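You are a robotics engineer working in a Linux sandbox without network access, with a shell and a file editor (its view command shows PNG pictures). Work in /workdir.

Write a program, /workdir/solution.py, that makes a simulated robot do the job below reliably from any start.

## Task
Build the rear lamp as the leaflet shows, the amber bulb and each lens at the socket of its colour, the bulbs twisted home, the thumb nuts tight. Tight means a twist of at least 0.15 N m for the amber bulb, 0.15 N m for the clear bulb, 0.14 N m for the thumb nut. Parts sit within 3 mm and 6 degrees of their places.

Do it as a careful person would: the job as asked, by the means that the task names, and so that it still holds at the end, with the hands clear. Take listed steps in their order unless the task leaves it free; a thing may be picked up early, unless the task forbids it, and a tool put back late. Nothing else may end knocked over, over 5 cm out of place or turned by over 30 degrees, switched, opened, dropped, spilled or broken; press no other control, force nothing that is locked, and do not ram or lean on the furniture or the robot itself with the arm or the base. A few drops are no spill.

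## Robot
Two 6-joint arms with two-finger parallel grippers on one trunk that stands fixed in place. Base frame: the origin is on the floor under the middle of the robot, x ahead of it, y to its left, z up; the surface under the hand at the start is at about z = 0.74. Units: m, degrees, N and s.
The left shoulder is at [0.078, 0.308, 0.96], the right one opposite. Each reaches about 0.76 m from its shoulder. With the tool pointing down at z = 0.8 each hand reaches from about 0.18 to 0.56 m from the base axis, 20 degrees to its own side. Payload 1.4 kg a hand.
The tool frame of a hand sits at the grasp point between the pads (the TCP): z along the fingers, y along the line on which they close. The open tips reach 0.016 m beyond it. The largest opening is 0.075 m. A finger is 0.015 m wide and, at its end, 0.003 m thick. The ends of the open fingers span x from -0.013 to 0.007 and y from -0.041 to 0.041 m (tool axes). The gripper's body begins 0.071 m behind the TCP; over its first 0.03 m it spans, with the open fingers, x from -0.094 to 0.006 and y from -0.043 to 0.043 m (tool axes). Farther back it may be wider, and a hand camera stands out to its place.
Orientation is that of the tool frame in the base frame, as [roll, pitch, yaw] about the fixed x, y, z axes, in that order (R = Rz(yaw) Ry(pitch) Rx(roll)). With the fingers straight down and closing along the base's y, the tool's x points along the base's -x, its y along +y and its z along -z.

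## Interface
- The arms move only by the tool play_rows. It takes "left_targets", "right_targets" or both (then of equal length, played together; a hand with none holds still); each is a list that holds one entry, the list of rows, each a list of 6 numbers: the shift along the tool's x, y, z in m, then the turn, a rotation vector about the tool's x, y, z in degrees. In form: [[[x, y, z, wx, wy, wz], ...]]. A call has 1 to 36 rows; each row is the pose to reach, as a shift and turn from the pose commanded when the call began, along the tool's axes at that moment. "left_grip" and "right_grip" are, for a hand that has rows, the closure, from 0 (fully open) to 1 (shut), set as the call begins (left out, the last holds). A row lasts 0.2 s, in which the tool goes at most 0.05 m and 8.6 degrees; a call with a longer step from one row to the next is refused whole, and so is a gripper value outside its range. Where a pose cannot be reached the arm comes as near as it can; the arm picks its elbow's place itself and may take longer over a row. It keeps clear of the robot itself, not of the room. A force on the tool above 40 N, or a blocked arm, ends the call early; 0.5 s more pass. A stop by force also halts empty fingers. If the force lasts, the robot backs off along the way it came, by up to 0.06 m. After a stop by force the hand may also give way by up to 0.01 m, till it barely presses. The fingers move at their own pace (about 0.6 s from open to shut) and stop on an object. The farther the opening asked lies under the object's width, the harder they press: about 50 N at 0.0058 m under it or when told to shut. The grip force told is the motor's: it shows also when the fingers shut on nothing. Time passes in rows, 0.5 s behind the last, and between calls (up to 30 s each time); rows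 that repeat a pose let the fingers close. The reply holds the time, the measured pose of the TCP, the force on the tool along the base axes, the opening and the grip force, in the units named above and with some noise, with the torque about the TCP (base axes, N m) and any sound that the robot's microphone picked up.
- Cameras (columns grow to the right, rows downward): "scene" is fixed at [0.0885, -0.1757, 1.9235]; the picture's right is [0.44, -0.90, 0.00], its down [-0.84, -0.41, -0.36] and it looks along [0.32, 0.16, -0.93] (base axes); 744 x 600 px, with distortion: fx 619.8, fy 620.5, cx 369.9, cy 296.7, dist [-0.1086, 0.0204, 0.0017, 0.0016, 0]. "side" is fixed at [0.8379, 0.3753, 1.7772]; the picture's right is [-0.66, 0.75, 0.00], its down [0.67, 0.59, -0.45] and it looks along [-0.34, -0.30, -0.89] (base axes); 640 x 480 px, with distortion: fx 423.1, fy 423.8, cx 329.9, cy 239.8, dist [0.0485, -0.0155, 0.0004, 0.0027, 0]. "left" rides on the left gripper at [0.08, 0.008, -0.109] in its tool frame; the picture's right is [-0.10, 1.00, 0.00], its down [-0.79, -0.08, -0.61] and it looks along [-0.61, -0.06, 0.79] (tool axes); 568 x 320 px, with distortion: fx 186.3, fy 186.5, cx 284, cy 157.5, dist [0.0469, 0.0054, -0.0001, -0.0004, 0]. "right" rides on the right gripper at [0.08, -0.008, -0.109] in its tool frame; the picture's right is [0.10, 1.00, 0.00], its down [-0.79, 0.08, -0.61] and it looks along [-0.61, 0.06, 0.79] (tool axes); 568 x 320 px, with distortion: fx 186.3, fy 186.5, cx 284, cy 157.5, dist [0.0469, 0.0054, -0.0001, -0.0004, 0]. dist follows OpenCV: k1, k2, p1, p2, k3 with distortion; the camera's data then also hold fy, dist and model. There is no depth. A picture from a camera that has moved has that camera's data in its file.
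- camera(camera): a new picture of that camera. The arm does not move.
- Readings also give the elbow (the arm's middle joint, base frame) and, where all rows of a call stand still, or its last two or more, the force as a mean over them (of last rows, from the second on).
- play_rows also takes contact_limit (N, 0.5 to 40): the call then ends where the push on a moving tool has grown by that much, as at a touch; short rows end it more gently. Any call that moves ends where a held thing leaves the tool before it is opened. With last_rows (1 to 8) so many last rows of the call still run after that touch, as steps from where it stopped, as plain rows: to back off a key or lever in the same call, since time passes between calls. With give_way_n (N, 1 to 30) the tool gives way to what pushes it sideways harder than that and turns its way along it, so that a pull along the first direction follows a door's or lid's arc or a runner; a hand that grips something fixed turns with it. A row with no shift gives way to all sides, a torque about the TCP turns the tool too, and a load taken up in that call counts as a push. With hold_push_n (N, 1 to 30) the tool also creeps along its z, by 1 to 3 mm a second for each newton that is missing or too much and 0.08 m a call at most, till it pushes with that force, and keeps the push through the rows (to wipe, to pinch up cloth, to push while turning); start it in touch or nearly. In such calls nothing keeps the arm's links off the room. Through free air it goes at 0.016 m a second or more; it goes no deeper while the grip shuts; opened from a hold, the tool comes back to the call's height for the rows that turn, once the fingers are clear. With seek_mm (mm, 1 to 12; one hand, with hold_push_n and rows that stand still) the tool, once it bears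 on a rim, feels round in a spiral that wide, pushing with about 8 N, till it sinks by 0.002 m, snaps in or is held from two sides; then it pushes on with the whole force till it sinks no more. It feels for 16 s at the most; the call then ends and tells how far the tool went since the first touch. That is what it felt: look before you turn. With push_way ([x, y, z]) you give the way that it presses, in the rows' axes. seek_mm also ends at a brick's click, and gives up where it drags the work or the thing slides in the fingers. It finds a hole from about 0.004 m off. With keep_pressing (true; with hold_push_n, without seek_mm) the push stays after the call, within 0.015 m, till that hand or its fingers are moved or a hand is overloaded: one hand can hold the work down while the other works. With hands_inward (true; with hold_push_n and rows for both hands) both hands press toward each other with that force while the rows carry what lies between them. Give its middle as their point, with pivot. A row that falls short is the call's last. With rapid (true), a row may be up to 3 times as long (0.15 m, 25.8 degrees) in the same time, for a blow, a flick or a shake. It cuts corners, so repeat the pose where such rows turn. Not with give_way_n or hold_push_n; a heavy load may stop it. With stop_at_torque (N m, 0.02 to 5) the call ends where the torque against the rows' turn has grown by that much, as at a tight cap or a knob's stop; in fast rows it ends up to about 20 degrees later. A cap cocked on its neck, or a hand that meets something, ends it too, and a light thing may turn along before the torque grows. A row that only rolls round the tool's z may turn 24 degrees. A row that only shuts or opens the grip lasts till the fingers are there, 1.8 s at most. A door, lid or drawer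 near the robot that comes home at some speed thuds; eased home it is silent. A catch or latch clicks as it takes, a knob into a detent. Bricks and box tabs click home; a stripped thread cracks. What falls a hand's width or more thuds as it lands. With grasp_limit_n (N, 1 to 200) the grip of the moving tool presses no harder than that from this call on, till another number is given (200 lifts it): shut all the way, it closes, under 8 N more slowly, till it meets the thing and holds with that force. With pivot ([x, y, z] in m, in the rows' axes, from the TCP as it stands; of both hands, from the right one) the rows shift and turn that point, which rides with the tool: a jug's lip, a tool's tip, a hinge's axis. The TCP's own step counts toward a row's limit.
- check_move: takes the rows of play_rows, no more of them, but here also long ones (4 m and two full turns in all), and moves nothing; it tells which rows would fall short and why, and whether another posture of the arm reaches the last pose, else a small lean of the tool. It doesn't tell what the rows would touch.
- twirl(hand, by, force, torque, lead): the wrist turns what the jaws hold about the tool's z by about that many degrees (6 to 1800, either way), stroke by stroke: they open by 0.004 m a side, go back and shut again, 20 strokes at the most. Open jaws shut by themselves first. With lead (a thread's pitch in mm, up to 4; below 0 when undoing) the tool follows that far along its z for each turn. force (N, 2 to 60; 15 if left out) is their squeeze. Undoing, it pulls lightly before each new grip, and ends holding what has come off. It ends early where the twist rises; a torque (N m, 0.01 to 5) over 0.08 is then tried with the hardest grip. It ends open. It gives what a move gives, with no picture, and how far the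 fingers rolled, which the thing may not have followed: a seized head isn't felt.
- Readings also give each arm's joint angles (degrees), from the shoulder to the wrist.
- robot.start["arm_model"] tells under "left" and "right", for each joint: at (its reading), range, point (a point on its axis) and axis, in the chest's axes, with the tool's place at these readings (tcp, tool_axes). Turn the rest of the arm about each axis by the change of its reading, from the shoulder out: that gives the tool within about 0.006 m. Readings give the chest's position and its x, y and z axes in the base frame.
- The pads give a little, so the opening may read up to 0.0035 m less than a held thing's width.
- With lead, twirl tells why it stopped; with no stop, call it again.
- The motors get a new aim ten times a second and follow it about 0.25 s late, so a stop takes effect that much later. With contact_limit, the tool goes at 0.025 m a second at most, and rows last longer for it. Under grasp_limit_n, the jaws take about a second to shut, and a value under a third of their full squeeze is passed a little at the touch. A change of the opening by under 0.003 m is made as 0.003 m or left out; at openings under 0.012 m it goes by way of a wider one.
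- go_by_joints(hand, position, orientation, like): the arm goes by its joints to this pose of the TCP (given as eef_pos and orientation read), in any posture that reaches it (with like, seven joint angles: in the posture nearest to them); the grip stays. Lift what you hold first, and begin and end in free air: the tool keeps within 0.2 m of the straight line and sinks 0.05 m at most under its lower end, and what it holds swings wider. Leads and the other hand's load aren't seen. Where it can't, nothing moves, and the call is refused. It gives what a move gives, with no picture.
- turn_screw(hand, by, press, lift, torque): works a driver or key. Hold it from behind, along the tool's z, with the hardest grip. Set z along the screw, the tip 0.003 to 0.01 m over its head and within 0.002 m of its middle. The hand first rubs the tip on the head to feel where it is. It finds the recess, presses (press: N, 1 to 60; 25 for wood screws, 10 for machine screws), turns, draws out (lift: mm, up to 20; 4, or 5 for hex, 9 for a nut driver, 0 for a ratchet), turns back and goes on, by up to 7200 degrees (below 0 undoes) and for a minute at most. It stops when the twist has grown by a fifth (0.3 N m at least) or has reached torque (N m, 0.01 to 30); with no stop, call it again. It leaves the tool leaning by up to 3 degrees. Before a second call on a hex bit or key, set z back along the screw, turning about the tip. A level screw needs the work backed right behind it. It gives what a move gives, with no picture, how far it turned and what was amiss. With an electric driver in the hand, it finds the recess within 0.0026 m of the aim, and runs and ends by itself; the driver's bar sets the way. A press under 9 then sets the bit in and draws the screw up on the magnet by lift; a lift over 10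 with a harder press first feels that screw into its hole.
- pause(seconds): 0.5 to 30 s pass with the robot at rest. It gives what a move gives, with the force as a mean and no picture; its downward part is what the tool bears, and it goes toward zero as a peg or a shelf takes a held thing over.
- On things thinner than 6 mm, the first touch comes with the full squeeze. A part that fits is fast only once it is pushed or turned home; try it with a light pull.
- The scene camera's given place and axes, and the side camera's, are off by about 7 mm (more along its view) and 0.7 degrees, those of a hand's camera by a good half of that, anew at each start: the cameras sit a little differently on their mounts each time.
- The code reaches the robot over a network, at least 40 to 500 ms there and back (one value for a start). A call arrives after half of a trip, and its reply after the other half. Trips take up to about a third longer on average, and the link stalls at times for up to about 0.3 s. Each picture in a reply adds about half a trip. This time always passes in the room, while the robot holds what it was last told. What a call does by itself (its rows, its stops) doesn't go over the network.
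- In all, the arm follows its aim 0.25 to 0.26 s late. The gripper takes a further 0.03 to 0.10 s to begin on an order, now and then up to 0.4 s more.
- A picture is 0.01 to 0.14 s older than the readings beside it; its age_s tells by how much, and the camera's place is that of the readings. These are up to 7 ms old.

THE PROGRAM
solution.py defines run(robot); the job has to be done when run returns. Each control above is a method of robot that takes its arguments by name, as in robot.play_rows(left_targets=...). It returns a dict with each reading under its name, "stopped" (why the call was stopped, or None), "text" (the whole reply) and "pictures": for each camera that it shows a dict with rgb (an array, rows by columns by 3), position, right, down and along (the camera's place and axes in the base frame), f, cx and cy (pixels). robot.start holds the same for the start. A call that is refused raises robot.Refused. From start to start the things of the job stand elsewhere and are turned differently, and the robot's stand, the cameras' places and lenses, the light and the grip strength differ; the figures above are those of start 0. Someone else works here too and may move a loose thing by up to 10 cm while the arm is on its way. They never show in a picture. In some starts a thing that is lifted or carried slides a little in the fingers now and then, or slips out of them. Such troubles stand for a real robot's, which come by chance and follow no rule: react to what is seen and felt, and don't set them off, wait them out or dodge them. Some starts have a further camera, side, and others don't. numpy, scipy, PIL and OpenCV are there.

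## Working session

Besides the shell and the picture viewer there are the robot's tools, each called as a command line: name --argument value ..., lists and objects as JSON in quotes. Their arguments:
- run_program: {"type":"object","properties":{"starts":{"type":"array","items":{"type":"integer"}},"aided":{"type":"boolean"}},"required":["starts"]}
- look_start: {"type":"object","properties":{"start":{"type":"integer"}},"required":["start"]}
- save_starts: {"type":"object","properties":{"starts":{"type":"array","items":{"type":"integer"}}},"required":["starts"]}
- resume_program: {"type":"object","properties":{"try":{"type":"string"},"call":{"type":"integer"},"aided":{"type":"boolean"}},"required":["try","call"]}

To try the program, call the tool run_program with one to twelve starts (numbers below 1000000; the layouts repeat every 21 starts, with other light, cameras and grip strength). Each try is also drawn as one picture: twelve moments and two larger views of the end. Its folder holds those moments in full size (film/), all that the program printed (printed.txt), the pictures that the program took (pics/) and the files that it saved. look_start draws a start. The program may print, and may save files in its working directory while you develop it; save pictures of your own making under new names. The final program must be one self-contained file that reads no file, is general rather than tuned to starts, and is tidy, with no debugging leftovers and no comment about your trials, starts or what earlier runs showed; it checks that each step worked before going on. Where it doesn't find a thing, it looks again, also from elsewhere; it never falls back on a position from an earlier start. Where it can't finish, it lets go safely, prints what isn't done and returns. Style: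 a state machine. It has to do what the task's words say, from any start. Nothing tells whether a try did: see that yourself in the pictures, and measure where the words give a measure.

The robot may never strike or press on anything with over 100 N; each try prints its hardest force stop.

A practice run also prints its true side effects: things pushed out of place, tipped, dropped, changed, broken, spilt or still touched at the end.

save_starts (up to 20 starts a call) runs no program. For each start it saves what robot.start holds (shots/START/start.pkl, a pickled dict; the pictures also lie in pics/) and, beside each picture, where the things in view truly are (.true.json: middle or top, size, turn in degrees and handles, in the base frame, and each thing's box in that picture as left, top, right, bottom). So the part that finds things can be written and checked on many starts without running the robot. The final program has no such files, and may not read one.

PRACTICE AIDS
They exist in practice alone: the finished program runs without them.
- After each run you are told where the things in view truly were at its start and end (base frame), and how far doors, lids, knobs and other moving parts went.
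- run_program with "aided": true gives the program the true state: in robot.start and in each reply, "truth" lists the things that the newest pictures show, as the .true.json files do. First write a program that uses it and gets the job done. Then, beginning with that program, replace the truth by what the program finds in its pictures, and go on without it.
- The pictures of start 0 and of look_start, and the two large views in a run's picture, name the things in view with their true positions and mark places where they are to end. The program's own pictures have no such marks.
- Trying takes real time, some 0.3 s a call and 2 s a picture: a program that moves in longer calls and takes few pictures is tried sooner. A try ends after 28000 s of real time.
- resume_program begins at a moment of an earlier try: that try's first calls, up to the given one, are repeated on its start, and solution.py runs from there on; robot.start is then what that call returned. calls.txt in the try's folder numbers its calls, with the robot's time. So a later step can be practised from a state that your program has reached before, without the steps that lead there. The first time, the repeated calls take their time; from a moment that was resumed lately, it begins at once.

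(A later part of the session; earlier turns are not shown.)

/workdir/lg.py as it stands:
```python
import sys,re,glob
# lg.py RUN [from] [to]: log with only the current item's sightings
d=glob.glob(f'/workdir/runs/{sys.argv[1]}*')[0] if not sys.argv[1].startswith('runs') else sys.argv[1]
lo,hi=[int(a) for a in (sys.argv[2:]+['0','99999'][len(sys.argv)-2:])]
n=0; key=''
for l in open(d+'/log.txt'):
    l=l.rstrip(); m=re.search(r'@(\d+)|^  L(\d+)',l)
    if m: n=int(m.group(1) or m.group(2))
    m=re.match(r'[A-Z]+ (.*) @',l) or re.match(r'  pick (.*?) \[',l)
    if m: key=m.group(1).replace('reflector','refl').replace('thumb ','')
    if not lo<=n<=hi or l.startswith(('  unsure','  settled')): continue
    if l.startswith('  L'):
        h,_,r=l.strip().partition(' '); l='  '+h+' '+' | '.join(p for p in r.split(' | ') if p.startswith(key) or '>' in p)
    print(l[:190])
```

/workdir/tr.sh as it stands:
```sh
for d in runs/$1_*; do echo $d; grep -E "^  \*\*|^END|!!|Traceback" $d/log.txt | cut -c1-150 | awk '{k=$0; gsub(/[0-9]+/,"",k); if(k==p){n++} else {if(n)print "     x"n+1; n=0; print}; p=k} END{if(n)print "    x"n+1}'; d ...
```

run_program --starts '[5,12,15,17,18,19]' --aided true

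```text
start 5: the program ran to its end; ended at 713 s after 388 calls; force stops 0; side effects: none; picture: runs/069_start5/film.png
truly, at the start (base frame, m): lamp housing middle [0.561, -0.042, 0.764], turned -148.0 degrees; reflector bowl middle [0.564, 0.414, 0.756], turned -112.0 degrees; amber lens middle [0.462, -0.534, 0.759], turned -139.0 degrees; reflector bowl middle [0.465, 0.425, 0.756], turned 161.0 degrees; red lens middle [0.432, -0.276, 0.759], turned 1.0 degrees; reflector bowl middle [0.588, 0.16, 0.764], turned -151.0 degrees; clear lens middle [0.548, -0.26, 0.759], turned -97.0 degrees; blue seal middle [0.771, 0.267, 0.758], turned -116.0 degrees; chrome bezel middle [0.665, -0.382, 0.76], turned -85.0 degrees; amber bulb middle [0.367, 0.244, 0.751], turned 101.0 degrees; clear bulb middle [0.363, 0.176, 0.751], turned 93.0 degrees; clear bulb middle [0.456, 0.273, 0.769], turned -99.0 degrees; thumb nut middle [0.435, -0.364, 0.747], turned -122.0 degrees; thumb nut middle [0.506, -0.365, 0.747], turned -41.0 degrees; bulb block middle [0.447, 0.216, 0.748], turned -99.0 degrees; reflector block middle [0.566, 0.273, 0.747], turned -85.0 degrees
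truly, at the end (base frame, m): lamp housing middle [0.413, -0.064, 0.764], turned -89.0 degrees; reflector bowl middle [0.407, -0.064, 0.764], turned 180.0 degrees; amber lens middle [0.462, -0.534, 0.759], turned -139.0 degrees; reflector bowl middle [0.405, 0.009, 0.764], turned 93.0 degrees; red lens middle [0.417, -0.431, 0.759], turned -30.0 degrees; reflector bowl middle [0.408, -0.138, 0.764], turned -179.0 degrees; clear lens middle [0.548, -0.26, 0.759], turned -97.0 degrees; blue seal middle [0.748, 0.273, 0.758], turned -129.0 degrees; chrome bezel middle [0.665, -0.382, 0.76], turned -85.0 degrees; amber bulb middle [0.405, 0.01, 0.777], turned 95.0 degrees; clear bulb middle [0.408, -0.138, 0.777], turned 85.0 degrees; clear bulb middle [0.406, -0.064, 0.777], turned 122.0 degrees; thumb nut middle [0.435, -0.364, 0.747], turned -122.0 degrees; thumb nut middle [0.506, -0.365, 0.747], turned -41.0 degrees; reflector block middle [0.566, 0.273, 0.747], turned -85.0 degrees; seal rest middle [0.755, 0.271, 0.748], turned -124.0 degrees
setbacks 16

start 12: the program ran to its end; ended at 1845 s after 904 calls; force stops 0; side effects: none; picture: runs/069_start12/film.png
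truly, at the start (base frame, m): lamp housing middle [0.606, -0.104, 0.764], turned -173.0 degrees; reflector bowl middle [0.45, 0.501, 0.756], turned -88.0 degrees; amber lens middle [0.545, -0.444, 0.759], turned -135.0 degrees; reflector bowl middle [0.701, 0.019, 0.756], turned -122.0 degrees; red lens middle [0.578, -0.244, 0.759], turned -90.0 degrees; reflector bowl middle [0.543, 0.096, 0.756], turned -83.0 degrees; clear lens middle [0.468, -0.316, 0.759], turned -89.0 degrees; blue seal middle [0.696, 0.322, 0.758], turned -98.0 degrees; chrome bezel middle [0.706, -0.386, 0.76], turned -97.0 degrees; amber bulb middle [0.418, 0.225, 0.751], turned -179.0 degrees; clear bulb middle [0.45, 0.136, 0.751], turned 97.0 degrees; clear bulb middle [0.425, 0.307, 0.751], turned 73.0 degrees; thumb nut middle [0.561, -0.312, 0.747], turned 140.0 degrees; thumb nut middle [0.422, -0.432, 0.747], turned 2.0 degrees; bulb block middle [0.483, 0.276, 0.748], turned -90.0 degrees; reflector block middle [0.578, 0.306, 0.747], turned -90.0 degrees
truly, at the end (base frame, m): lamp housing middle [0.449, -0.091, 0.764], turned -97.0 degrees; reflector bowl middle [0.452, -0.017, 0.764], turned -164.0 degrees; amber lens middle [0.451, -0.017, 0.791], turned -91.0 degrees; reflector bowl middle [0.432, -0.163, 0.764], turned 160.0 degrees; red lens middle [0.442, -0.09, 0.791], turned -15.0 degrees; reflector bowl middle [0.442, -0.09, 0.764], turned -111.0 degrees; clear lens middle [0.432, -0.164, 0.791], turned -127.0 degrees; blue seal middle [0.442, -0.09, 0.771], turned -98.0 degrees; chrome bezel middle [0.442, -0.091, 0.779], turned -98.0 degrees; amber bulb middle [0.451, -0.017, 0.777], turned 140.0 degrees; clear bulb middle [0.442, -0.09, 0.777], turned 88.0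 degrees; clear bulb middle [0.432, -0.164, 0.777], turned 159.0 degrees; thumb nut middle [0.459, 0.047, 0.789], turned 146.0 degrees; thumb nut middle [0.424, -0.227, 0.789], turned -5.0 degrees
The lamp is built.
setbacks 0

start 15: the program ran to its end; ended at 1185 s after 400 calls; force stops 0; side effects: none; picture: runs/069_start15/film.png
truly, at the start (base frame, m): lamp housing middle [0.463, 0.107, 0.764], turned 117.0 degrees; reflector bowl middle [0.513, 0.578, 0.76], turned -85.0 degrees; amber lens middle [0.484, -0.357, 0.759], turned -118.0 degrees; reflector bowl middle [0.486, 0.442, 0.76], turned -107.0 degrees; red lens middle [0.478, -0.131, 0.759], turned -121.0 degrees; reflector bowl middle [0.661, 0.042, 0.756], turned -123.0 degrees; clear lens middle [0.538, -0.251, 0.759], turned 165.0 degrees; blue seal middle [0.668, 0.393, 0.758], turned -102.0 degrees; chrome bezel middle [0.671, -0.201, 0.76], turned -94.0 degrees; amber bulb middle [0.433, 0.376, 0.769], turned -90.0 degrees; clear bulb middle [0.373, 0.369, 0.751], turned -29.0 degrees; clear bulb middle [0.383, 0.451, 0.751], turned 48.0 degrees; thumb nut middle [0.396, -0.113, 0.747], turned -129.0 degrees; thumb nut middle [0.384, -0.16, 0.747], turned 89.0 degrees; bulb block middle [0.433, 0.376, 0.748], turned -90.0 degrees; reflector block middle [0.538, 0.439, 0.747], turned -95.0 degrees
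truly, at the end (base frame, m): lamp housing middle [0.414, 0.069, 0.764], turned 95.0 degrees; reflector bowl middle [0.513, 0.578, 0.76], turned -85.0 degrees; amber lens middle [0.484, -0.357, 0.759], turned -118.0 degrees; reflector bowl middle [0.415, 0.144, 0.764], turned 130.0 degrees; red lens middle [0.478, -0.131, 0.759], turned -121.0 degrees; reflector bowl middle [0.422, 0.07, 0.764], turned -159.0 degrees; clear lens middle [0.538, -0.251, 0.759], turned 165.0 degrees; blue seal middle [0.668, 0.393, 0.758], turned -102.0 degrees; chrome bezel middle [0.671, -0.201, 0.76], turned -94.0 degrees; amber bulb middle [0.43, 0.544, 0.751], turned -11.0 degrees; clear bulb middle [0.373, 0.369, 0.751], turned -29.0 degrees; clear bulb middle [0.383, 0.451, 0.751], turned 48.0 degrees; thumb nut middle [0.396, -0.113, 0.747], turned -129.0 degrees; thumb nut middle [0.384, -0.16, 0.747], turned 89.0 degrees; bulb block middle [0.432, 0.374, 0.748], turned -90.0 degrees; reflector block middle [0.538, 0.439, 0.747], turned -95.0 degrees
setbacks 18

start 17: the program ran to its end; ended at 1769 s after 824 calls; force stops 0; side effects: none; picture: runs/069_start17/film.png
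truly, at the start (base frame, m): lamp housing middle [0.493, -0.068, 0.764], turned 30.0 degrees; reflector bowl middle [0.401, 0.444, 0.756], turned 170.0 degrees; amber lens middle [0.401, -0.543, 0.759], turned -75.0 degrees; reflector bowl middle [0.616, 0.109, 0.756], turned 37.0 degrees; red lens middle [0.44, -0.243, 0.759], turned -78.0 degrees; reflector bowl middle [0.477, 0.267, 0.764], turned -121.0 degrees; clear lens middle [0.405, -0.407, 0.759], turned 69.0 degrees; blue seal middle [0.595, 0.324, 0.758], turned -84.0 degrees; chrome bezel middle [0.591, -0.367, 0.76], turned -99.0 degrees; amber bulb middle [0.326, 0.217, 0.751], turned -80.0 degrees; clear bulb middle [0.538, 0.09, 0.751], turned -53.0 degrees; clear bulb middle [0.34, 0.329, 0.751], turned 98.0 degrees; thumb nut middle [0.363, -0.269, 0.747], turned 169.0 degrees; thumb nut middle [0.319, -0.266, 0.747], turned -57.0 degrees; bulb block middle [0.383, 0.276, 0.748], turned -90.0 degrees; reflector block middle [0.494, 0.322, 0.747], turned -91.0 degrees
truly, at the end (base frame, m): lamp housing middle [0.364, -0.037, 0.764], turned 72.0 degrees; reflector bowl middle [0.393, 0.032, 0.764], turned 102.0 degrees; amber lens middle [0.349, -0.109, 0.791], turned 17.0 degrees; reflector bowl middle [0.348, -0.109, 0.764], turned -1.0 degrees; red lens middle [0.371, -0.039, 0.791], turned -22.0 degrees; reflector bowl middle [0.371, -0.038, 0.764], turned 162.0 degrees; clear lens middle [0.393, 0.032, 0.791], turned 149.0 degrees; blue seal middle [0.37, -0.038, 0.771], turned -108.0 degrees; chrome bezel middle [0.371, -0.04, 0.779], turned -108.0 degrees; amber bulb middle [0.348, -0.109, 0.777], turned 97.0 degrees; clear bulb middle [0.393, 0.032, 0.777], turned -31.0 degrees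; clear bulb middle [0.37, -0.039, 0.777], turned 127.0 degrees; thumb nut middle [0.412, 0.093, 0.789], turned -163.0 degrees; thumb nut middle [0.329, -0.17, 0.789], turned -62.0 degrees
The lamp is built.
setbacks 1

start 18: the program ran to its end; ended at 1577 s after 832 calls; force stops 0; side effects: none; picture: runs/069_start18/film.png
truly, at the start (base frame, m): lamp housing middle [0.579, 0.083, 0.764], turned -125.0 degrees; reflector bowl middle [0.557, 0.44, 0.764], turned 59.0 degrees; amber lens middle [0.446, -0.355, 0.759], turned 157.0 degrees; reflector bowl middle [0.559, 0.608, 0.756], turned 121.0 degrees; red lens middle [0.524, -0.15, 0.759], turned -74.0 degrees; reflector bowl middle [0.569, 0.323, 0.764], turned 9.0 degrees; clear lens middle [0.537, -0.248, 0.759], turned -92.0 degrees; blue seal middle [0.668, 0.44, 0.758], turned -92.0 degrees; chrome bezel middle [0.68, -0.281, 0.76], turned -76.0 degrees; amber bulb middle [0.379, 0.437, 0.751], turned -55.0 degrees; clear bulb middle [0.386, 0.342, 0.751], turned 91.0 degrees; clear bulb middle [0.379, 0.521, 0.751], turned 117.0 degrees; thumb nut middle [0.432, -0.103, 0.747], turned -102.0 degrees; thumb nut middle [0.404, -0.155, 0.747], turned 28.0 degrees; bulb block middle [0.433, 0.376, 0.748], turned -90.0 degrees; spark plug carton middle [0.463, -0.741, 0.751], turned -86.0 degrees
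truly, at the end (base frame, m): lamp housing middle [0.438, 0.12, 0.764], turned -111.0 degrees; reflector bowl middle [0.432, 0.123, 0.764], turned 31.0 degrees; amber lens middle [0.458, 0.191, 0.791], turned 117.0 degrees; reflector bowl middle [0.405, 0.053, 0.764], turned 61.0 degrees; red lens middle [0.432, 0.123, 0.791], turned -39.0 degrees; reflector bowl middle [0.458, 0.191, 0.764], turned -12.0 degrees; clear lens middle [0.405, 0.053, 0.791], turned -47.0 degrees; blue seal middle [0.431, 0.123, 0.771], turned -111.0 degrees; chrome bezel middle [0.432, 0.122, 0.779], turned -111.0 degrees; amber bulb middle [0.458, 0.191, 0.777], turned 145.0 degrees; clear bulb middle [0.432, 0.122, 0.777], turned -167.0 degrees; clear bulb middle [0.405, 0.053, 0.777], turned -40.0 degrees; thumb nut middle [0.481, 0.251, 0.789], turned -66.0 degrees; thumb nut middle [0.382, -0.006, 0.789], turned 101.0 degrees
The lamp is built.
setbacks 2

start 19: the program ran to its end; ended at 2243 s after 1073 calls; force stops 0; side effects: none; picture: runs/069_start19/film.png
truly, at the start (base frame, m): lamp housing middle [0.692, 0.0, 0.764], turned -91.0 degrees; reflector bowl middle [0.478, 0.437, 0.756], turned 155.0 degrees; amber lens middle [0.548, -0.528, 0.759], turned 31.0 degrees; reflector bowl middle [0.593, 0.26, 0.764], turned -118.0 degrees; red lens middle [0.562, -0.236, 0.759], turned -61.0 degrees; reflector bowl middle [0.48, -0.011, 0.756], turned -21.0 degrees; clear lens middle [0.562, -0.364, 0.759], turned -25.0 degrees; blue seal middle [0.712, 0.371, 0.758], turned -85.0 degrees; chrome bezel middle [0.696, -0.381, 0.76], turned -91.0 degrees; amber bulb middle [0.447, 0.085, 0.751], turned -75.0 degrees; clear bulb middle [0.603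, 0.161, 0.751], turned 28.0 degrees; clear bulb middle [0.431, 0.363, 0.751], turned -39.0 degrees; thumb nut middle [0.481, -0.169, 0.747], turned -81.0 degrees; thumb nut middle [0.477, -0.368, 0.747], turned 11.0 degrees; bulb block middle [0.483, 0.276, 0.748], turned -90.0 degrees; reflector block middle [0.594, 0.347, 0.747], turned -91.0 degrees
truly, at the end (base frame, m): lamp housing middle [0.457, -0.036, 0.764], turned -98.0 degrees; reflector bowl middle [0.46, 0.039, 0.764], turned 81.0 degrees; amber lens middle [0.461, 0.039, 0.791], turned 106.0 degrees; reflector bowl middle [0.45, -0.035, 0.764], turned -154.0 degrees; red lens middle [0.449, -0.035, 0.791], turned 31.0 degrees; reflector bowl middle [0.44, -0.108, 0.764], turned -47.0 degrees; clear lens middle [0.44, -0.108, 0.791], turned 146.0 degrees; blue seal middle [0.45, -0.035, 0.771], turned -98.0 degrees; chrome bezel middle [0.45, -0.035, 0.779], turned -98.0 degrees; amber bulb middle [0.46, 0.039, 0.777], turned 40.0 degrees; clear bulb middle [0.44, -0.108, 0.777], turned -162.0 degrees; clear bulb middle [0.45, -0.035, 0.777], turned 87.0 degrees; thumb nut middle [0.468, 0.102, 0.789], turned 163.0 degrees; thumb nut middle [0.431, -0.171, 0.789], turned 13.0 degrees
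The lamp is built.
setbacks 5
```

```bash
cd /workdir && sh tr.sh 069; python3 lg.py runs/069_start5 60 135 | cut -c1-170 | head -50
```

```text
runs/069_start12
  ** The lamp is built.
END END calls 904 t 1845.3 real 2429 cpu 112 setbacks 0
runs/069_start15
  ** fetch: the grip on the reflector is 0 mm wide
     x2
  ** fetch: the reflector is not where it was
  ** fetch: the grip on the reflector is 0 mm wide
  ** fetch: the reflector is not where it was
     x3
  ** fetch: the grip on the reflector is 0 mm wide
  ** fetch: the reflector is not where it was
  ** fetch: the grip on the reflector is 0 mm wide
  ** fetch: the reflector is not where it was
  ** fetch: the grip on the reflector is 0 mm wide
  ** fetch: the reflector is not where it was
  ** fetch: the grip on the reflector is 0 mm wide
  ** fetch: there is no way to bring the reflector to its seat
END RECOVER calls 400 t 1184.5 real 1214 cpu 610 setbacks 18
runs/069_start17
  ** fit: the reflector does not go in
  ** The lamp is built.
END END calls 824 t 1769.2 real 2261 cpu 86 setbacks 1
runs/069_start18
  ** fit: there is no way to bring the bezel to its seat
     x2
  ** The lamp is built.
END END calls 832 t 1576.8 real 2113 cpu 107 setbacks 2
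runs/069_start19
  ** turn: the grip on the seated thumb nut is 0 mm wide
  ** fit: the thumb nut does not go in
  ** turn: the grip on the seated thumb nut is 0 mm wide
  ** fit: the thumb nut does not go in
  ** fit: the housing is not where it was
  ** The lamp is built.
END END calls 1073 t 2242.6 real 3124 cpu 156 setbacks 5
runs/069_start5
  ** fetch: there is no way to bring the seal to its seat
     x4
END RECOVER calls 388 t 713.0 real 529 cpu 84 setbacks 16
  L62 
  L69 
HAUL reflector @69 t133
  L72 
  L79 
HAUL reflector @79 t147
  pick red lens [ 437.3 -276.6  759. ] right cost 0.6 lean 0 pitch 0 -> [ 424. -438.  740.]
  L84 red lens 0.87/151e[7,-1,0]
  L86 red lens 0.78~0.77/174e[7,-1,0]
  shut 57.5 23.2 z27
  L91 red lens 0.86/119e[6,-2,0]
  L93 red lens 0.83/117e[7,-1,1]t1/1
  release red lens off [0.  0.  1.6] tilt 0.5 F [ 1.  -1.   4.9]
  L97 red lens 0.84~0.84/151e[7,-4,0]
HAUL reflector @97 t178
  pull -0.138 [ -51.8 -193.2]
  L101 
  shut 5.2 20.5 z54
INSPECT housing @109 t201
  L112 housing 0.95/242e[6,-5,0]
HAUL reflector @112 t204
  pull 0.138 [-141.4  141.4]
  L116 
  shut 5.1 20.4 z53
INSPECT housing @124 t225
  L127 housing 0.97/288e[5,-6,0]
HAUL reflector @127 t229
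FETCH reflector @127 t229
  pick reflector [463.3 422.  755.8] left cost 1.8 lean 5 pitch 5 -> [408.2   2.8 750.9]
  L133 refl 0.65/93e[0,-2,0] | refl 0.55~0.55/241e[-1,-3,0]
  L135 refl? 0.62/82e[-1,-2,0] | refl 0.60~0.63/256e[-1,-2,0]
  shut 52.3 49.7 z40
```

```bash
cd /workdir && sed -n 60,99p src/p6b_drag.py; python3 lg.py runs/069_start15 | grep -v "survey left\|survey right" | cut -c1-170 | sed -n 1,120p
```

```text
        d = np.array([t.middle()[:2] for t in self.small]).reshape(-1, 2) - places[..., None, :2]
        c, s = np.cos(places[..., 2:]), np.sin(places[..., 2:])
        out = np.maximum(np.abs([c * d[..., 0] + s * d[..., 1], c * d[..., 1] - s * d[..., 0]])
                         - np.reshape((0.128, 0.02), (2,) + (1,) * places.ndim), 0)
        return np.minimum(fixed, edge), norm(out, axis=0) - 0.025 - np.array([t.shape.radius for t in self.small])

    def plan(self):
        """The pulls as (stud, vector), the places passed, and the small parts in their way."""
        room, rooms = self.nearness(self.here)
        tightest, nearest = min(room - 3 * MM, 4 * MM), np.minimum(rooms - 3 * MM, 12 * MM)
        beam = [(0.0, self.here, np.zeros(len(self.small), bool), [])]
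        best = (self.awkwardness(self.here[None])[0], beam[0])
        moves = [(stud, pull) for stud in STUDS for pull in self.PULLS]
        studs, pulls = (np.array(column) for column in zip(*moves))
        for _ in range(4):
            grown = {}
            for cost, place, blockers, way in beam:
                start = at_places(self.AXES[:2], place)[(studs > 0).astype(int), :2]
                ends = self.reach(np.array([start, start + pulls]))
                reach = np.where(ends.min(0) > 0.22, ends.max(0), np.inf).min(-1)
                push = -(pulls * (start - place[:2])).sum(1) / STUDS[1]
                passed = trailed(place, studs[:, None], pulls[:, None] * np.linspace(0.125, 1, 8)[:, None])
                room, rooms = self.nearness(passed)
                hit = blockers | (rooms < nearest).any(1)
                costs = (cost + self.PULL_COST + self.CLEARING_COST * (hit.sum(1) - blockers.sum()) + 2 * norm(pulls, axis=1)
                         + 2 * ramp(reach, 0.58, 0.67) + 15 * np.maximum(push, 0) + 2 * ramp(room, 0.022, 0).mean(1))
                for i in np.nonzero((reach < 0.67) & (push < 0.09) & (room.min(1) > tightest) & (costs < best[0]))[0]:
                    key = tuple(np.round(passed[i, -1] / (0.02, 0.02, 0.12)))
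                    if key not in grown or costs[i] < grown[key][0]:
                        grown[key] = costs[i], passed[i, -1], hit[i], way + [(*moves[i], passed[i])]
            if not grown:
                break
            nodes = list(grown.values())
            totals = np.array([node[0] for node in nodes]) + self.awkwardness(np.array([node[1] for node in nodes]))
            beam = [nodes[i] for i in np.argsort(totals)[:80]]
            best = min(best, (totals.min(), beam[0]), key=lambda option: option[0])
        _, _, blockers, way = best[1]
        return way, [t for t, hit in zip(self.small, blockers) if hit]


START  @0 t0
CALIBRATE  @6 t12
  survey scene [ 346. -528.  670.] leaflet  | housing e[13,-18,0] | seal e[10,-13,0] | bezel e[15,-15,0] | reflector block  | bulb block  | red lens e[12,-9,0] | amber le
  L10 housing 0.94/240e[7,-7,0]
  L12 housing 0.94/368e[4,-7,0]
  L14 seal 0.99/456e[4,-2,0]
  L16 seal 0.99/395e[4,-2,0]
  L20 housing 0.89/285e[2,-3,0]
  L22 housing 0.91/310e[3,-3,0]
  L24 bezel 0.84/398e[2,-2,0]
  L26 bezel 0.83/330e[2,-2,0]
  survey scene [ 336. -510.  682.] leaflet  | housing e[2,-5,0] | seal e[3,-1,0] | bezel e[2,-2,0] | reflector block  | bulb block  | red lens e[1,5,0] | amber lens e[2,1
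SURVEY  @28 t59
  survey scene [ 336. -510.  682.] leaflet  | housing e[2,-5,0] | seal e[3,-1,0] | bezel e[2,-2,0] | reflector block  | bulb block  | red lens e[1,5,0] | amber lens e[2,1
  survey side [ 336. -510.  682.] leaflet  | housing e[2,-5,0] | seal e[3,-1,0] | bezel e[2,-2,0] | reflector block  | bulb block  | red lens e[1,5,0] | amber lens e[2,12
INSPECT housing @34 t64
  L36 housing 0.95/243e[2,-5,0]
INSPECT reflector @36 t68
  L38 refl 0.67~0.67/149e[0,-3,0]
INSPECT red lens @38 t70
  L42 red lens 0.87~0.87/119e[4,-4,0]
INSPECT thumb nut @42 t85
  L44 nut 1.00/31e[3,-4,0] | nut 1.00/35e[2,-4,0]
INSPECT clear lens @44 t87
  L46 clear lens 0.72~0.73/121e[4,-3,0]
INSPECT amber lens @46 t90
  L48 amber lens 0.81>0.81/134e[3,-1,0]
INSPECT bezel @48 t92
  L50 bezel 0.82~0.84/328e[2,1,0]
INSPECT amber bulb @50 t94
  L54 amber bulb 0.81>0.85/58e[-1,2,0]t0/3 | clear bulb 0.67>0.75/98e[-1,1,0]t82/82
INSPECT reflector @54 t108
  L56 refl? 0.26>0.63/58e[-60,3,-4]t62/0
  L58 refl? 0.16>0.63/74e[-60,3,-4]t62/0
  L60 refl 0.24>0.73/55e[-57,-4,1]t62/63
INSPECT reflector @60 t132
  L62 refl? 0.56/71e[-58,-4,1]t62/63 | refl 0.43>0.52/231e[2,4,0]t62/59
INSPECT seal @62 t138
  L64 seal 0.98/490e[0,3,0]
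HAUL reflector @64 t143
  pull 0.138 [-95.3 -55. ]
  L69 
  shut 5.3 22.4 z56
INSPECT housing @77 t172
  L81 housing 0.92/283e[0,2,0]
HAUL reflector @81 t183
FETCH reflector @81 t183
  pick reflector [488.  445.9 759.6] left cost 2.5 lean 41 pitch 20 -> [415.1 145.5 751. ]
  L84 refl? 0.17/187e[-57,-4,1]t62/63 | refl 0.49>0.59/256e[0,2,0]t62/62
  L86 refl? 0.16/198e[-57,-4,1]t62/63 | refl 0.53~0.54/220e[-1,2,0]t62/62
  shut 52.6 55.2 z36
  L91 refl 0.58~0.59/264e[-2,3,1]t61/58
FIT reflector @91 t203
  L94 refl 0.58~0.59/267e[1,3,1]t3/2
  L96 refl 0.46>0.66/266e[1,3,-4]t2/3
  release reflector off [-0.2  2.3 -0.2] tilt 0.7 F [-0.3 -0.3  1.8]
CHECK reflector @105 t233
  seated 0.63 d1.4 [-0.4  0.2  0.4] t1
  astray 0.79 d8.3 [ 1.9  4.5 -5.2] t5
  L108 refl? 0.63>0.79/200e[0,2,0]
  seated 0.73 d1.1 [-0.1  0.1  0.6] t1
  astray 0.73 d2.3 [ 0.  -0.7  1.8] t0
  L110 refl 0.73~0.73/233e[0,1,1]
FETCH reflector @110 t241
  pick reflector [660.6  46.1 756. ] left cost 3.2 lean 45 pitch 45 -> [526. 190. 740.]
  L113 refl 0.54~0.52/199e[2,2,1]
  L115 refl 0.50~0.52/194e[2,2,1]
  shut 51.5 54.9 z39
  L120 refl 0.77/97e[2,1,3]
  L122 refl 0.70/96e[1,3,-2]t1/1
  release reflector off [ 0.   0.  -1.6] tilt 0.3 F [-0.2 -0.4  2.9]
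  L126 refl 0.49~0.49/215e[1,2,0]
FETCH reflector @126 t269
  pick reflector [526.9 188.5 755.9] left cost 1.8 lean 10 pitch 10 -> [421.8  71.9 751.4]
  L128 refl 0.68~0.70/244e[0,2,0]
  L130 refl 0.69~0.75/254e[0,2,0]
  shut 52.9 55.1 z38
  L135 refl 0.71/198e[2,3,0]t0/2
FIT reflector @135 t286
  L137 refl 0.69/195e[0,2,0]t2/0
  L139 refl 0.58~0.62/195e[0,3,-1]t1/0
  release reflector off [0.7 1.2 1.4] tilt 0.3 F [1.7 0.1 5.2]
CHECK reflector @147 t308
  seated 0.57 d1.3 [ 0.   0.7 -0. ] t1
  astray 0.79 d9.3 [ 3.5  4.5 -5.6] t5
  L150 refl? 0.57>0.79/195e[-1,2,0]
  seated 0.67 d1.0 [0.  0.2 0.7] t1
  astray 0.69 d3.1 [ 0.6 -1.2  2.5] t1
  L152 refl 0.67~0.69/229e[0,3,1]
FETCH reflector @152 t313
  pick reflector [428.9 437.9 761.2] left cost 5.3 lean 8 pitch 55 -> [426.  546.7 743.1]
  L155 refl 0.37>0.70/88e[-82,-153,1]t62/68
FETCH reflector @156 t330
  pick amber bulb [431.3 379.  768.7] left cost 2.0 lean 41 pitch 40 -> [443.4 567.4 747.7]
  L159 amber bulb 0.93/56e[-1,3,-1]t0/2
  L161 amber bulb 0.88/62e[0,3,-1]t0/2
  shut 24.1 27.5 z48
  L167 amber bulb 0.95/43e[-1,3,0]t1/1
  L170 amber bulb 0.69/45e[-1,3,-1]t82/81
  release amber bulb off [ 0.3  0.  -0. ] tilt 0.3 F [-1.5  0.7  3.6]
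  L174 amber bulb 0.78~0.79/78e[-2,5,0]t81/82
FETCH reflector @174 t368
  pick reflector [429.8 425.6 760.7] left cost 6.2 lean 8 pitch 60 -> [506.  253.3 743.1]
  L177 refl 0.59>0.69/90e[-82,-152,1]t62/67
  L179 refl 0.62~0.65/70e[-83,-152,0]t62/67
  shut 0.0 42.3 z35
  ** fetch: the grip on the reflector is 0 mm wide
RECOVER reflector @183 t398
SURVEY reflector @185 t401
INSPECT reflector @185 t401
  L188 refl 0.62>0.66/72e[-91,-153,17]t62/65
FETCH reflector @188 t404
  pick reflector [421.7 425.2 777.3] left cost 5.0 lean 28 pitch 55 -> [506.  253.3 743.1]
  L191 refl 0.43>0.65/72e[-88,-160,17]t62/69
FETCH reflector @192 t426
  pick reflector [424.9 417.7 777.1] left cost 6.6 lean 28 pitch 60 -> [506.  253.3 743.1]
  L194 refl 0.54>0.74/82e[-82,-155,0]t62/69
FETCH reflector @195 t440
  pick reflector [431.4 422.6 760.3] left cost 10.0 lean 9 pitch 60 -> [506.  253.3 743.1]
  L197 refl 0.63~0.71/68e[-81,-155,0]t62/69
```

```bash
cd /workdir && ls && wc -l src/*
```

```text
__pycache__
a1.py
a2.py
b1.pkl
b1.py
b2.pkl
b2.py
b3.py
b4.py
b5.pkl
b5.py
b6.pkl
b6.py
b6v.py
b7.py
bias.py
build.py
ck
ckl.py
d1.py
e1.pkl
e1.py
e2.py
e3.py
e4.py
e5.py
e6.py
e_1.py
ed.py
ed1.py
exp
f1.py
fw.py
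geo.py
k0.py
kin.py
last.sh
lg.py
lib.py
looks.py
ml.py
ml2.py
mont.py
o1.txt
o2.txt
off.py
pics
pr.py
pr2.py
probe2.pkl
q1.py
q2.py
q3.py
q4.py
r1.py
r2.py
r3.py
r4.py
runs
s1.py
shots
snaps.py
solution.py
src
src_v1
src_v2
src_v3
src_v4
src_v5
start0
t1.py
t10.py
t11.py
t12.py
t13.py
t14.py
t15.py
t16.py
t17.py
t18.pkl
t18.py
t19.py
t2.pkl
t2.py
t20.py
t21.py
t22.py
t23.py
t24.py
t25.py
t26.py
t27.py
t28.py
t29.py
t3.pkl
t3.py
t30.py
t31.py
t32.py
t33.py
t4.pkl
t4.py
t5.py
t6.py
t7.py
t8.py
t9.py
tab.py
tr.sh
v
vis.py
   170 src/p1_geom.py
   214 src/p2_shapes.py
   332 src/p3_vision.py
   277 src/p4_arm.py
    72 src/p4b_survey.py
   382 src/p5a_parts.py
   239 src/p5b_world.py
   226 src/p6a_plan.py
    99 src/p6b_drag.py
   382 src/p7_hands.py
   274 src/p8_job.py
  2667 total
```

```bash
cd /workdir && cat src/p5b_world.py
```

```text
# ---------------------------------------------------------------- the world as known

class World:
    """Both arms, the cameras and all things, kept up to date by pictures."""

    def __init__(self, robot):
        self.belief = belief = Belief()
        self.arms = [Arm(robot, hand, belief) for hand in HANDS]
        self.cameras = [FixedCamera(robot, name, belief) for name in ("scene", "side") if name in robot.start["pictures"]]
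        self.housing, self.seal, self.bezel = Housing(belief), Seal(belief), Bezel(belief)
        self.leaflet = Leaflet(belief)
        self.blocks = [Block(belief, "reflector block", REFLECTOR_BLOCK, [(PEG, shift(x)) for x in (-0.08, 0, 0.08)]),
                       Block(belief, "bulb block", BULB_BLOCK)]
        self.lenses = [Lens(belief, colour) for colour in ("red", "amber", "clear")]
        self.reflectors = [Reflector(belief) for _ in SOCKETS]
        self.nuts = [Nut(belief) for _ in STUDS]
        self.bulbs = [Bulb(belief, colour) for colour in ("amber", "clear", "clear")]
        self.small_parts = self.lenses + self.reflectors + self.nuts + self.bulbs
        self.items = [self.leaflet, self.housing, self.seal, self.bezel] + self.blocks + self.small_parts
        self.rests, self.false_hits, self.mishaps, self.edges = {}, [], [], None

    def things(self, *ignore):
        """All things whose place is known, at least roughly."""
        return [t for t in self.items + list(self.rests.values()) if t.status > Status.LOST and t not in ignore]

    def seats(self, part):
        """The free places along the housing that a part may go to."""
        sockets = self.housing.sockets
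        if not sockets:
            return []
        if isinstance(part, Plate):
            return [0.0]
        if isinstance(part, Lens) or isinstance(part, Bulb) and part.colour == "amber":
            return [sockets[part.colour]]
        places = STUDS if isinstance(part, Nut) else [sockets["red"], sockets["clear"]] if isinstance(part, Bulb) else SOCKETS
        taken = [t.seat_x for t in self.small_parts if type(t) is type(part) and t.status >= Status.SEATED]
        return [x for x in places if x not in taken]

    def tick_off(self, part):
        part.status = Status.DONE
        if not part.most_turn:
            self.housing.fitted.append(part)

    @staticmethod
    def doubt(part, for_good=False):
        """A part may not be in its seat after all, and has to be looked for."""
        part.put(part.T, spread(5, 3, 3, 3))
        part.status = Status.LOST if isinstance(part, Plate) else Status.SPOTTED
        part.fallen, part.nudges = True, 4 if for_good else part.nudges + 1

    def note_fall(self, part):
        """A dropped part may have knocked others on. It is lost, unless it is a small one over a broad thing."""
        for other in self.small_parts:
            if other.status == Status.KNOWN and norm((other.middle() - part.middle())[:2]) < 0.1 + part.shape.radius:
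                other.status = Status.SPOTTED
        floor = self.floors(part)[-1]
        part.put(part.resting(rot_z(heading(part.T[:3, 0])), *part.middle()[:2], floor), spread(8, 1, 1, 3))
        part.status, part.fallen = Status.SPOTTED if floor and part in self.small_parts else Status.LOST, True

    def notice_seated(self, part):
        """Takes a part that is found in a free seat, or near enough to be rubbed in, as seated, unless that was in vain."""
        near = 0.025 if part.may_be_rubbed() else SEAT_TOLERANCE
        for x in self.seats(part) if part.nudges < max(4, part.most_nudges) else ():
            seat = part.over_seat(self.housing, part.seat, x)
            d = gap(seat, part.T)
            if max(norm(d[:2]), d[2], tilt_of(part.T) * part.shape.radius) < near and d[2] > -8 * MM:
                part.put(seat, part.in_seat, self.housing)
                part.seat_x, part.status = x, Status.SEATED

    def bulb_holes(self):
        block = self.blocks[1]
        holes = apply(block.T, [(x, 0, 0) for x, _ in block.shape.holes])[:, :2]
        return holes if block.status > Status.LOST else holes[:0]

    def floors(self, part):
        """The heights of the bench and of the broad things that a part may be lying on."""
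        below = [t for t in self.things(part, self.leaflet) if isinstance(t.shape, Slab)
                 and (np.abs(apply(inv(t.T), part.middle())[:2]) < t.shape.half + 0.015).all()]
        return [0.0] + sorted(t.T[2, 3] + t.shape.height - BENCH for t in below)[-1:]

    def may_lean(self, part):
        """Whether a broad thing is near enough for the part to lean on it."""
        foot = (part.middle() * (1, 1, 0) + UP * (BENCH + 4 * MM))[None]
        return any(shape.distance(apply(inv(A), foot))[0] < part.shape.r.max() + 3 * MM
                   for t in self.things(part) if isinstance(t.shape, Slab) for shape, A in t.placed())

    # Finding things in the whole picture

    def survey(self, eye):
        """Looks for all lost things in one picture of a fixed camera or a hand."""
        view = self.picture(eye)
        overview = Overview(view)
        if eye is self.cameras[0]:
            self.edges = overview.bench_edges()
        front, right, left = self.edges
        overview.cover([(x, y, BENCH) for x in (front + 3 * MM, Overview.FAR) for y in (right + 6 * MM, left - 6 * MM)],
                       0, inside=False)
        for P in [P for arm in self.arms if eye in self.cameras for P in arm.bulk()]:
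            overview.cover(P)
        for thing in self.things(self.housing, self.seal, self.bezel):
            self.rule_out(overview, thing)
        overview.tops = overview.free
        for thing in self.things(*self.small_parts):
            self.rule_out(overview, thing)
        for second, item in itertools.product((False, True), self.items):
            if item.status == Status.LOST and item in self.small_parts:
                self.spot(eye, overview, item, 0.28 if second else 0.48, second and item.fallen and item in self.lenses)
            elif item.status == Status.LOST:
                self.spot(eye, overview, item, 0.3, item.fallen)

    def spot(self, eye, overview, item, least, on_top):
        """Takes the best place for a thing, if it scores enough; on_top, also on the housing and the plates."""
        free = overview.free
        overview.free = overview.tops if on_top else free
        for name, P in self.false_hits:
            if name == item.name:
                overview.cover(P)
        if item is self.blocks[1] and self.blocks[0].status > Status.LOST:
            overview.cover(self.blocks[0].cloud())
        score, T = item.spot(overview, self)
        overview.free = free
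        if score < least:
            return
        item.put(T, item.doubt + spread(60, 0, 0, 0))
        sight = unit(T[:3, 3] - overview.view.T[:3, 3])
        information = np.zeros((6, 6))
        information[:3, :3] = (np.eye(3) - np.outer(sight, sight)) / (3 * MM) ** 2
        self.take_in(eye, overview.view, item, Sighting(T, information))
        item.status = Status.SPOTTED
        self.rule_out(overview, item)

    def rule_out(self, overview, thing):
        """Keeps the search for other things off this one. Parts may lie on the wooden ones, so these stay open."""
        if not isinstance(thing, (Block, Rest)):
            P = thing.cloud()
            P = np.vstack([P, P * (1, 1, 0) + UP * BENCH]) if isinstance(thing.shape, Slab) else P
            overview.cover(P, 4 if isinstance(thing.shape, Slab) else 2)

    # Fitting outlines

    def picture(self, eye):
        """A picture in which the camera's own gripper is marked as blind."""
        view = eye.picture()
        if eye in self.arms:
            for sign in (1, -1):
                for near, far in itertools.pairwise(apply(eye.T, finger_corners(eye.width, sign))):
                    view.blank(np.vstack([near, far]), 3)
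            view.blank(apply(eye.T, box((-94, 7), (-50, 50), (-100, -70))), 5)
        return view

    def apparent(self, eye, thing):
        carry = lever(thing.T[:3, 3] - eye.camera(eye.errors)[:3, 3])
        return thing.blocks() + [(eye, -carry @ eye.jacobian(eye.camera))]

    def unsure_ways(self, part, other):
        """The level ways, as columns, in which a part's place by another thing is least and most sure."""
        carry = lever(part.T[:3, 3] - other.T[:3, 3])
        cov = self.belief.expected(part.blocks() + [(owner, -carry @ block) for owner, block in other.blocks()])
        ways = np.linalg.eigh(cov[:2, :2])[1][:, ::-1]
        return ways * np.sign(ways.sum(0))

    def sight(self, arm, view, thing, stance=None):
        """Fits a thing to the picture, where it is expected or in the given stance."""
        view.T = arm.camera(arm.errors)
        cov = self.belief.expected(self.apparent(arm, thing))
        own = self.housing.fitted if thing is self.housing else []
        others = [piece for t in self.things(thing, *own) for piece in t.placed()]
        T, cov = (thing.T, cov) if stance is None else (stance.T, cov + stance.cov)
        return locate(view, thing.features(), T, cov, others, thing.size_doubt)

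    def take_in(self, eye, view, thing, sighting):
        seen = inv(view.T) @ sighting.T
        self.belief.learn(self.apparent(eye, thing), lambda: gap(thing.T, eye.camera(eye.errors) @ seen),
                          sighting.information)

    def observe(self, arm, view, thing, stances=(), sure=0.8):
        """Takes in the stance that fits best, the expected one first. Tells whether any fitted."""
        best, chosen = self.sight(arm, view, thing), None
        at_rest = thing in self.small_parts and thing.status == Status.KNOWN and thing.parent is None
        merit = 1.25 * best.evidence(thing.least_fit - 0.1) if at_rest else best.evidence(thing.least_fit)
        if thing.status < Status.KNOWN and not (best.length > 18 and self.has_room(thing, best.T)):
            best, merit = Sighting(thing.T), 0
        for stance in () if best.good(sure) else stances:
            sighting = self.sight(arm, view, thing, stance)
            evidence = sighting.evidence(thing.least_fit, stance.handicap)
            if evidence > max(merit, LEAST_EVIDENCE) and self.has_room(thing, sighting.T):
                best, chosen, merit = sighting, stance, evidence
        if merit <= 0:
            return False
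        if chosen is not None:
            thing.put(chosen.T, chosen.cov + spread(3, 0, 0, 0), thing.parent)
        self.take_in(arm, view, thing, best)
        return True

    def has_room(self, thing, T):
        """Whether a small part could be at T without sticking in a thing whose place is well known."""
        P = apply(T, thing.shape.cloud)
        solids = [piece for t in self.things(thing) if t.status >= Status.KNOWN for piece in t.placed()]
        return thing not in self.small_parts or all(shape.distance(apply(inv(A), P)).min() > -4 * MM for shape, A in solids)

    def landmarks(self, view):
        """The things that help to tell where the hand is, broad ones first."""
        return [t for t in [self.housing, self.bezel, self.seal] + self.lenses + self.reflectors + self.nuts
                if t.status == Status.KNOWN and t.parent is None
                and norm(t.middle() - view.T[:3, 3]) < 0.28 + t.shape.radius and view.shows(t.cloud()).mean() > 0.35]

    def look(self, arm, *leave):
        """Takes a hand picture and learns from the landmarks in it, but for the given things."""
        view = self.picture(arm)
        for thing in self.landmarks(view):
            if thing not in leave:
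                sighting = self.sight(arm, view, thing)
                if sighting.good(thing.least_fit + 0.15, 20):
                    self.take_in(arm, view, thing, sighting)
        return view

    def identify(self, arm, view, item):
        """Finds out how a thing lies that is about where it is believed to be."""
        sure = 0.8 if item.status >= Status.KNOWN else 0.9
        stances = item.stances(self) + (item.stances_at_seats(self) if isinstance(item, Part) else [])
        if not self.observe(arm, view, item, stances, sure):
            return False
        item.status, view.T = Status.KNOWN, arm.camera(arm.errors)
        item.read(view)
        if isinstance(item, Part):
            self.notice_seated(item)
        return True

    def learn_mount(self, arm):
        """Tells from the outline of the open fingers how the camera sits on the hand."""
        view = arm.picture()
        fingers = Thing(self.belief, "fingers", Fingers())
        fingers.put(arm.T, spread(0.2, 0.4, 0.1, 0.1), arm)
        sighting = locate(view, fingers.pieces(), fingers.T, self.belief.expected(self.apparent(arm, fingers)))
        if sighting.good(0.6, 60):
            self.take_in(arm, view, fingers, sighting)
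        return sighting.good(0.6, 60)
```

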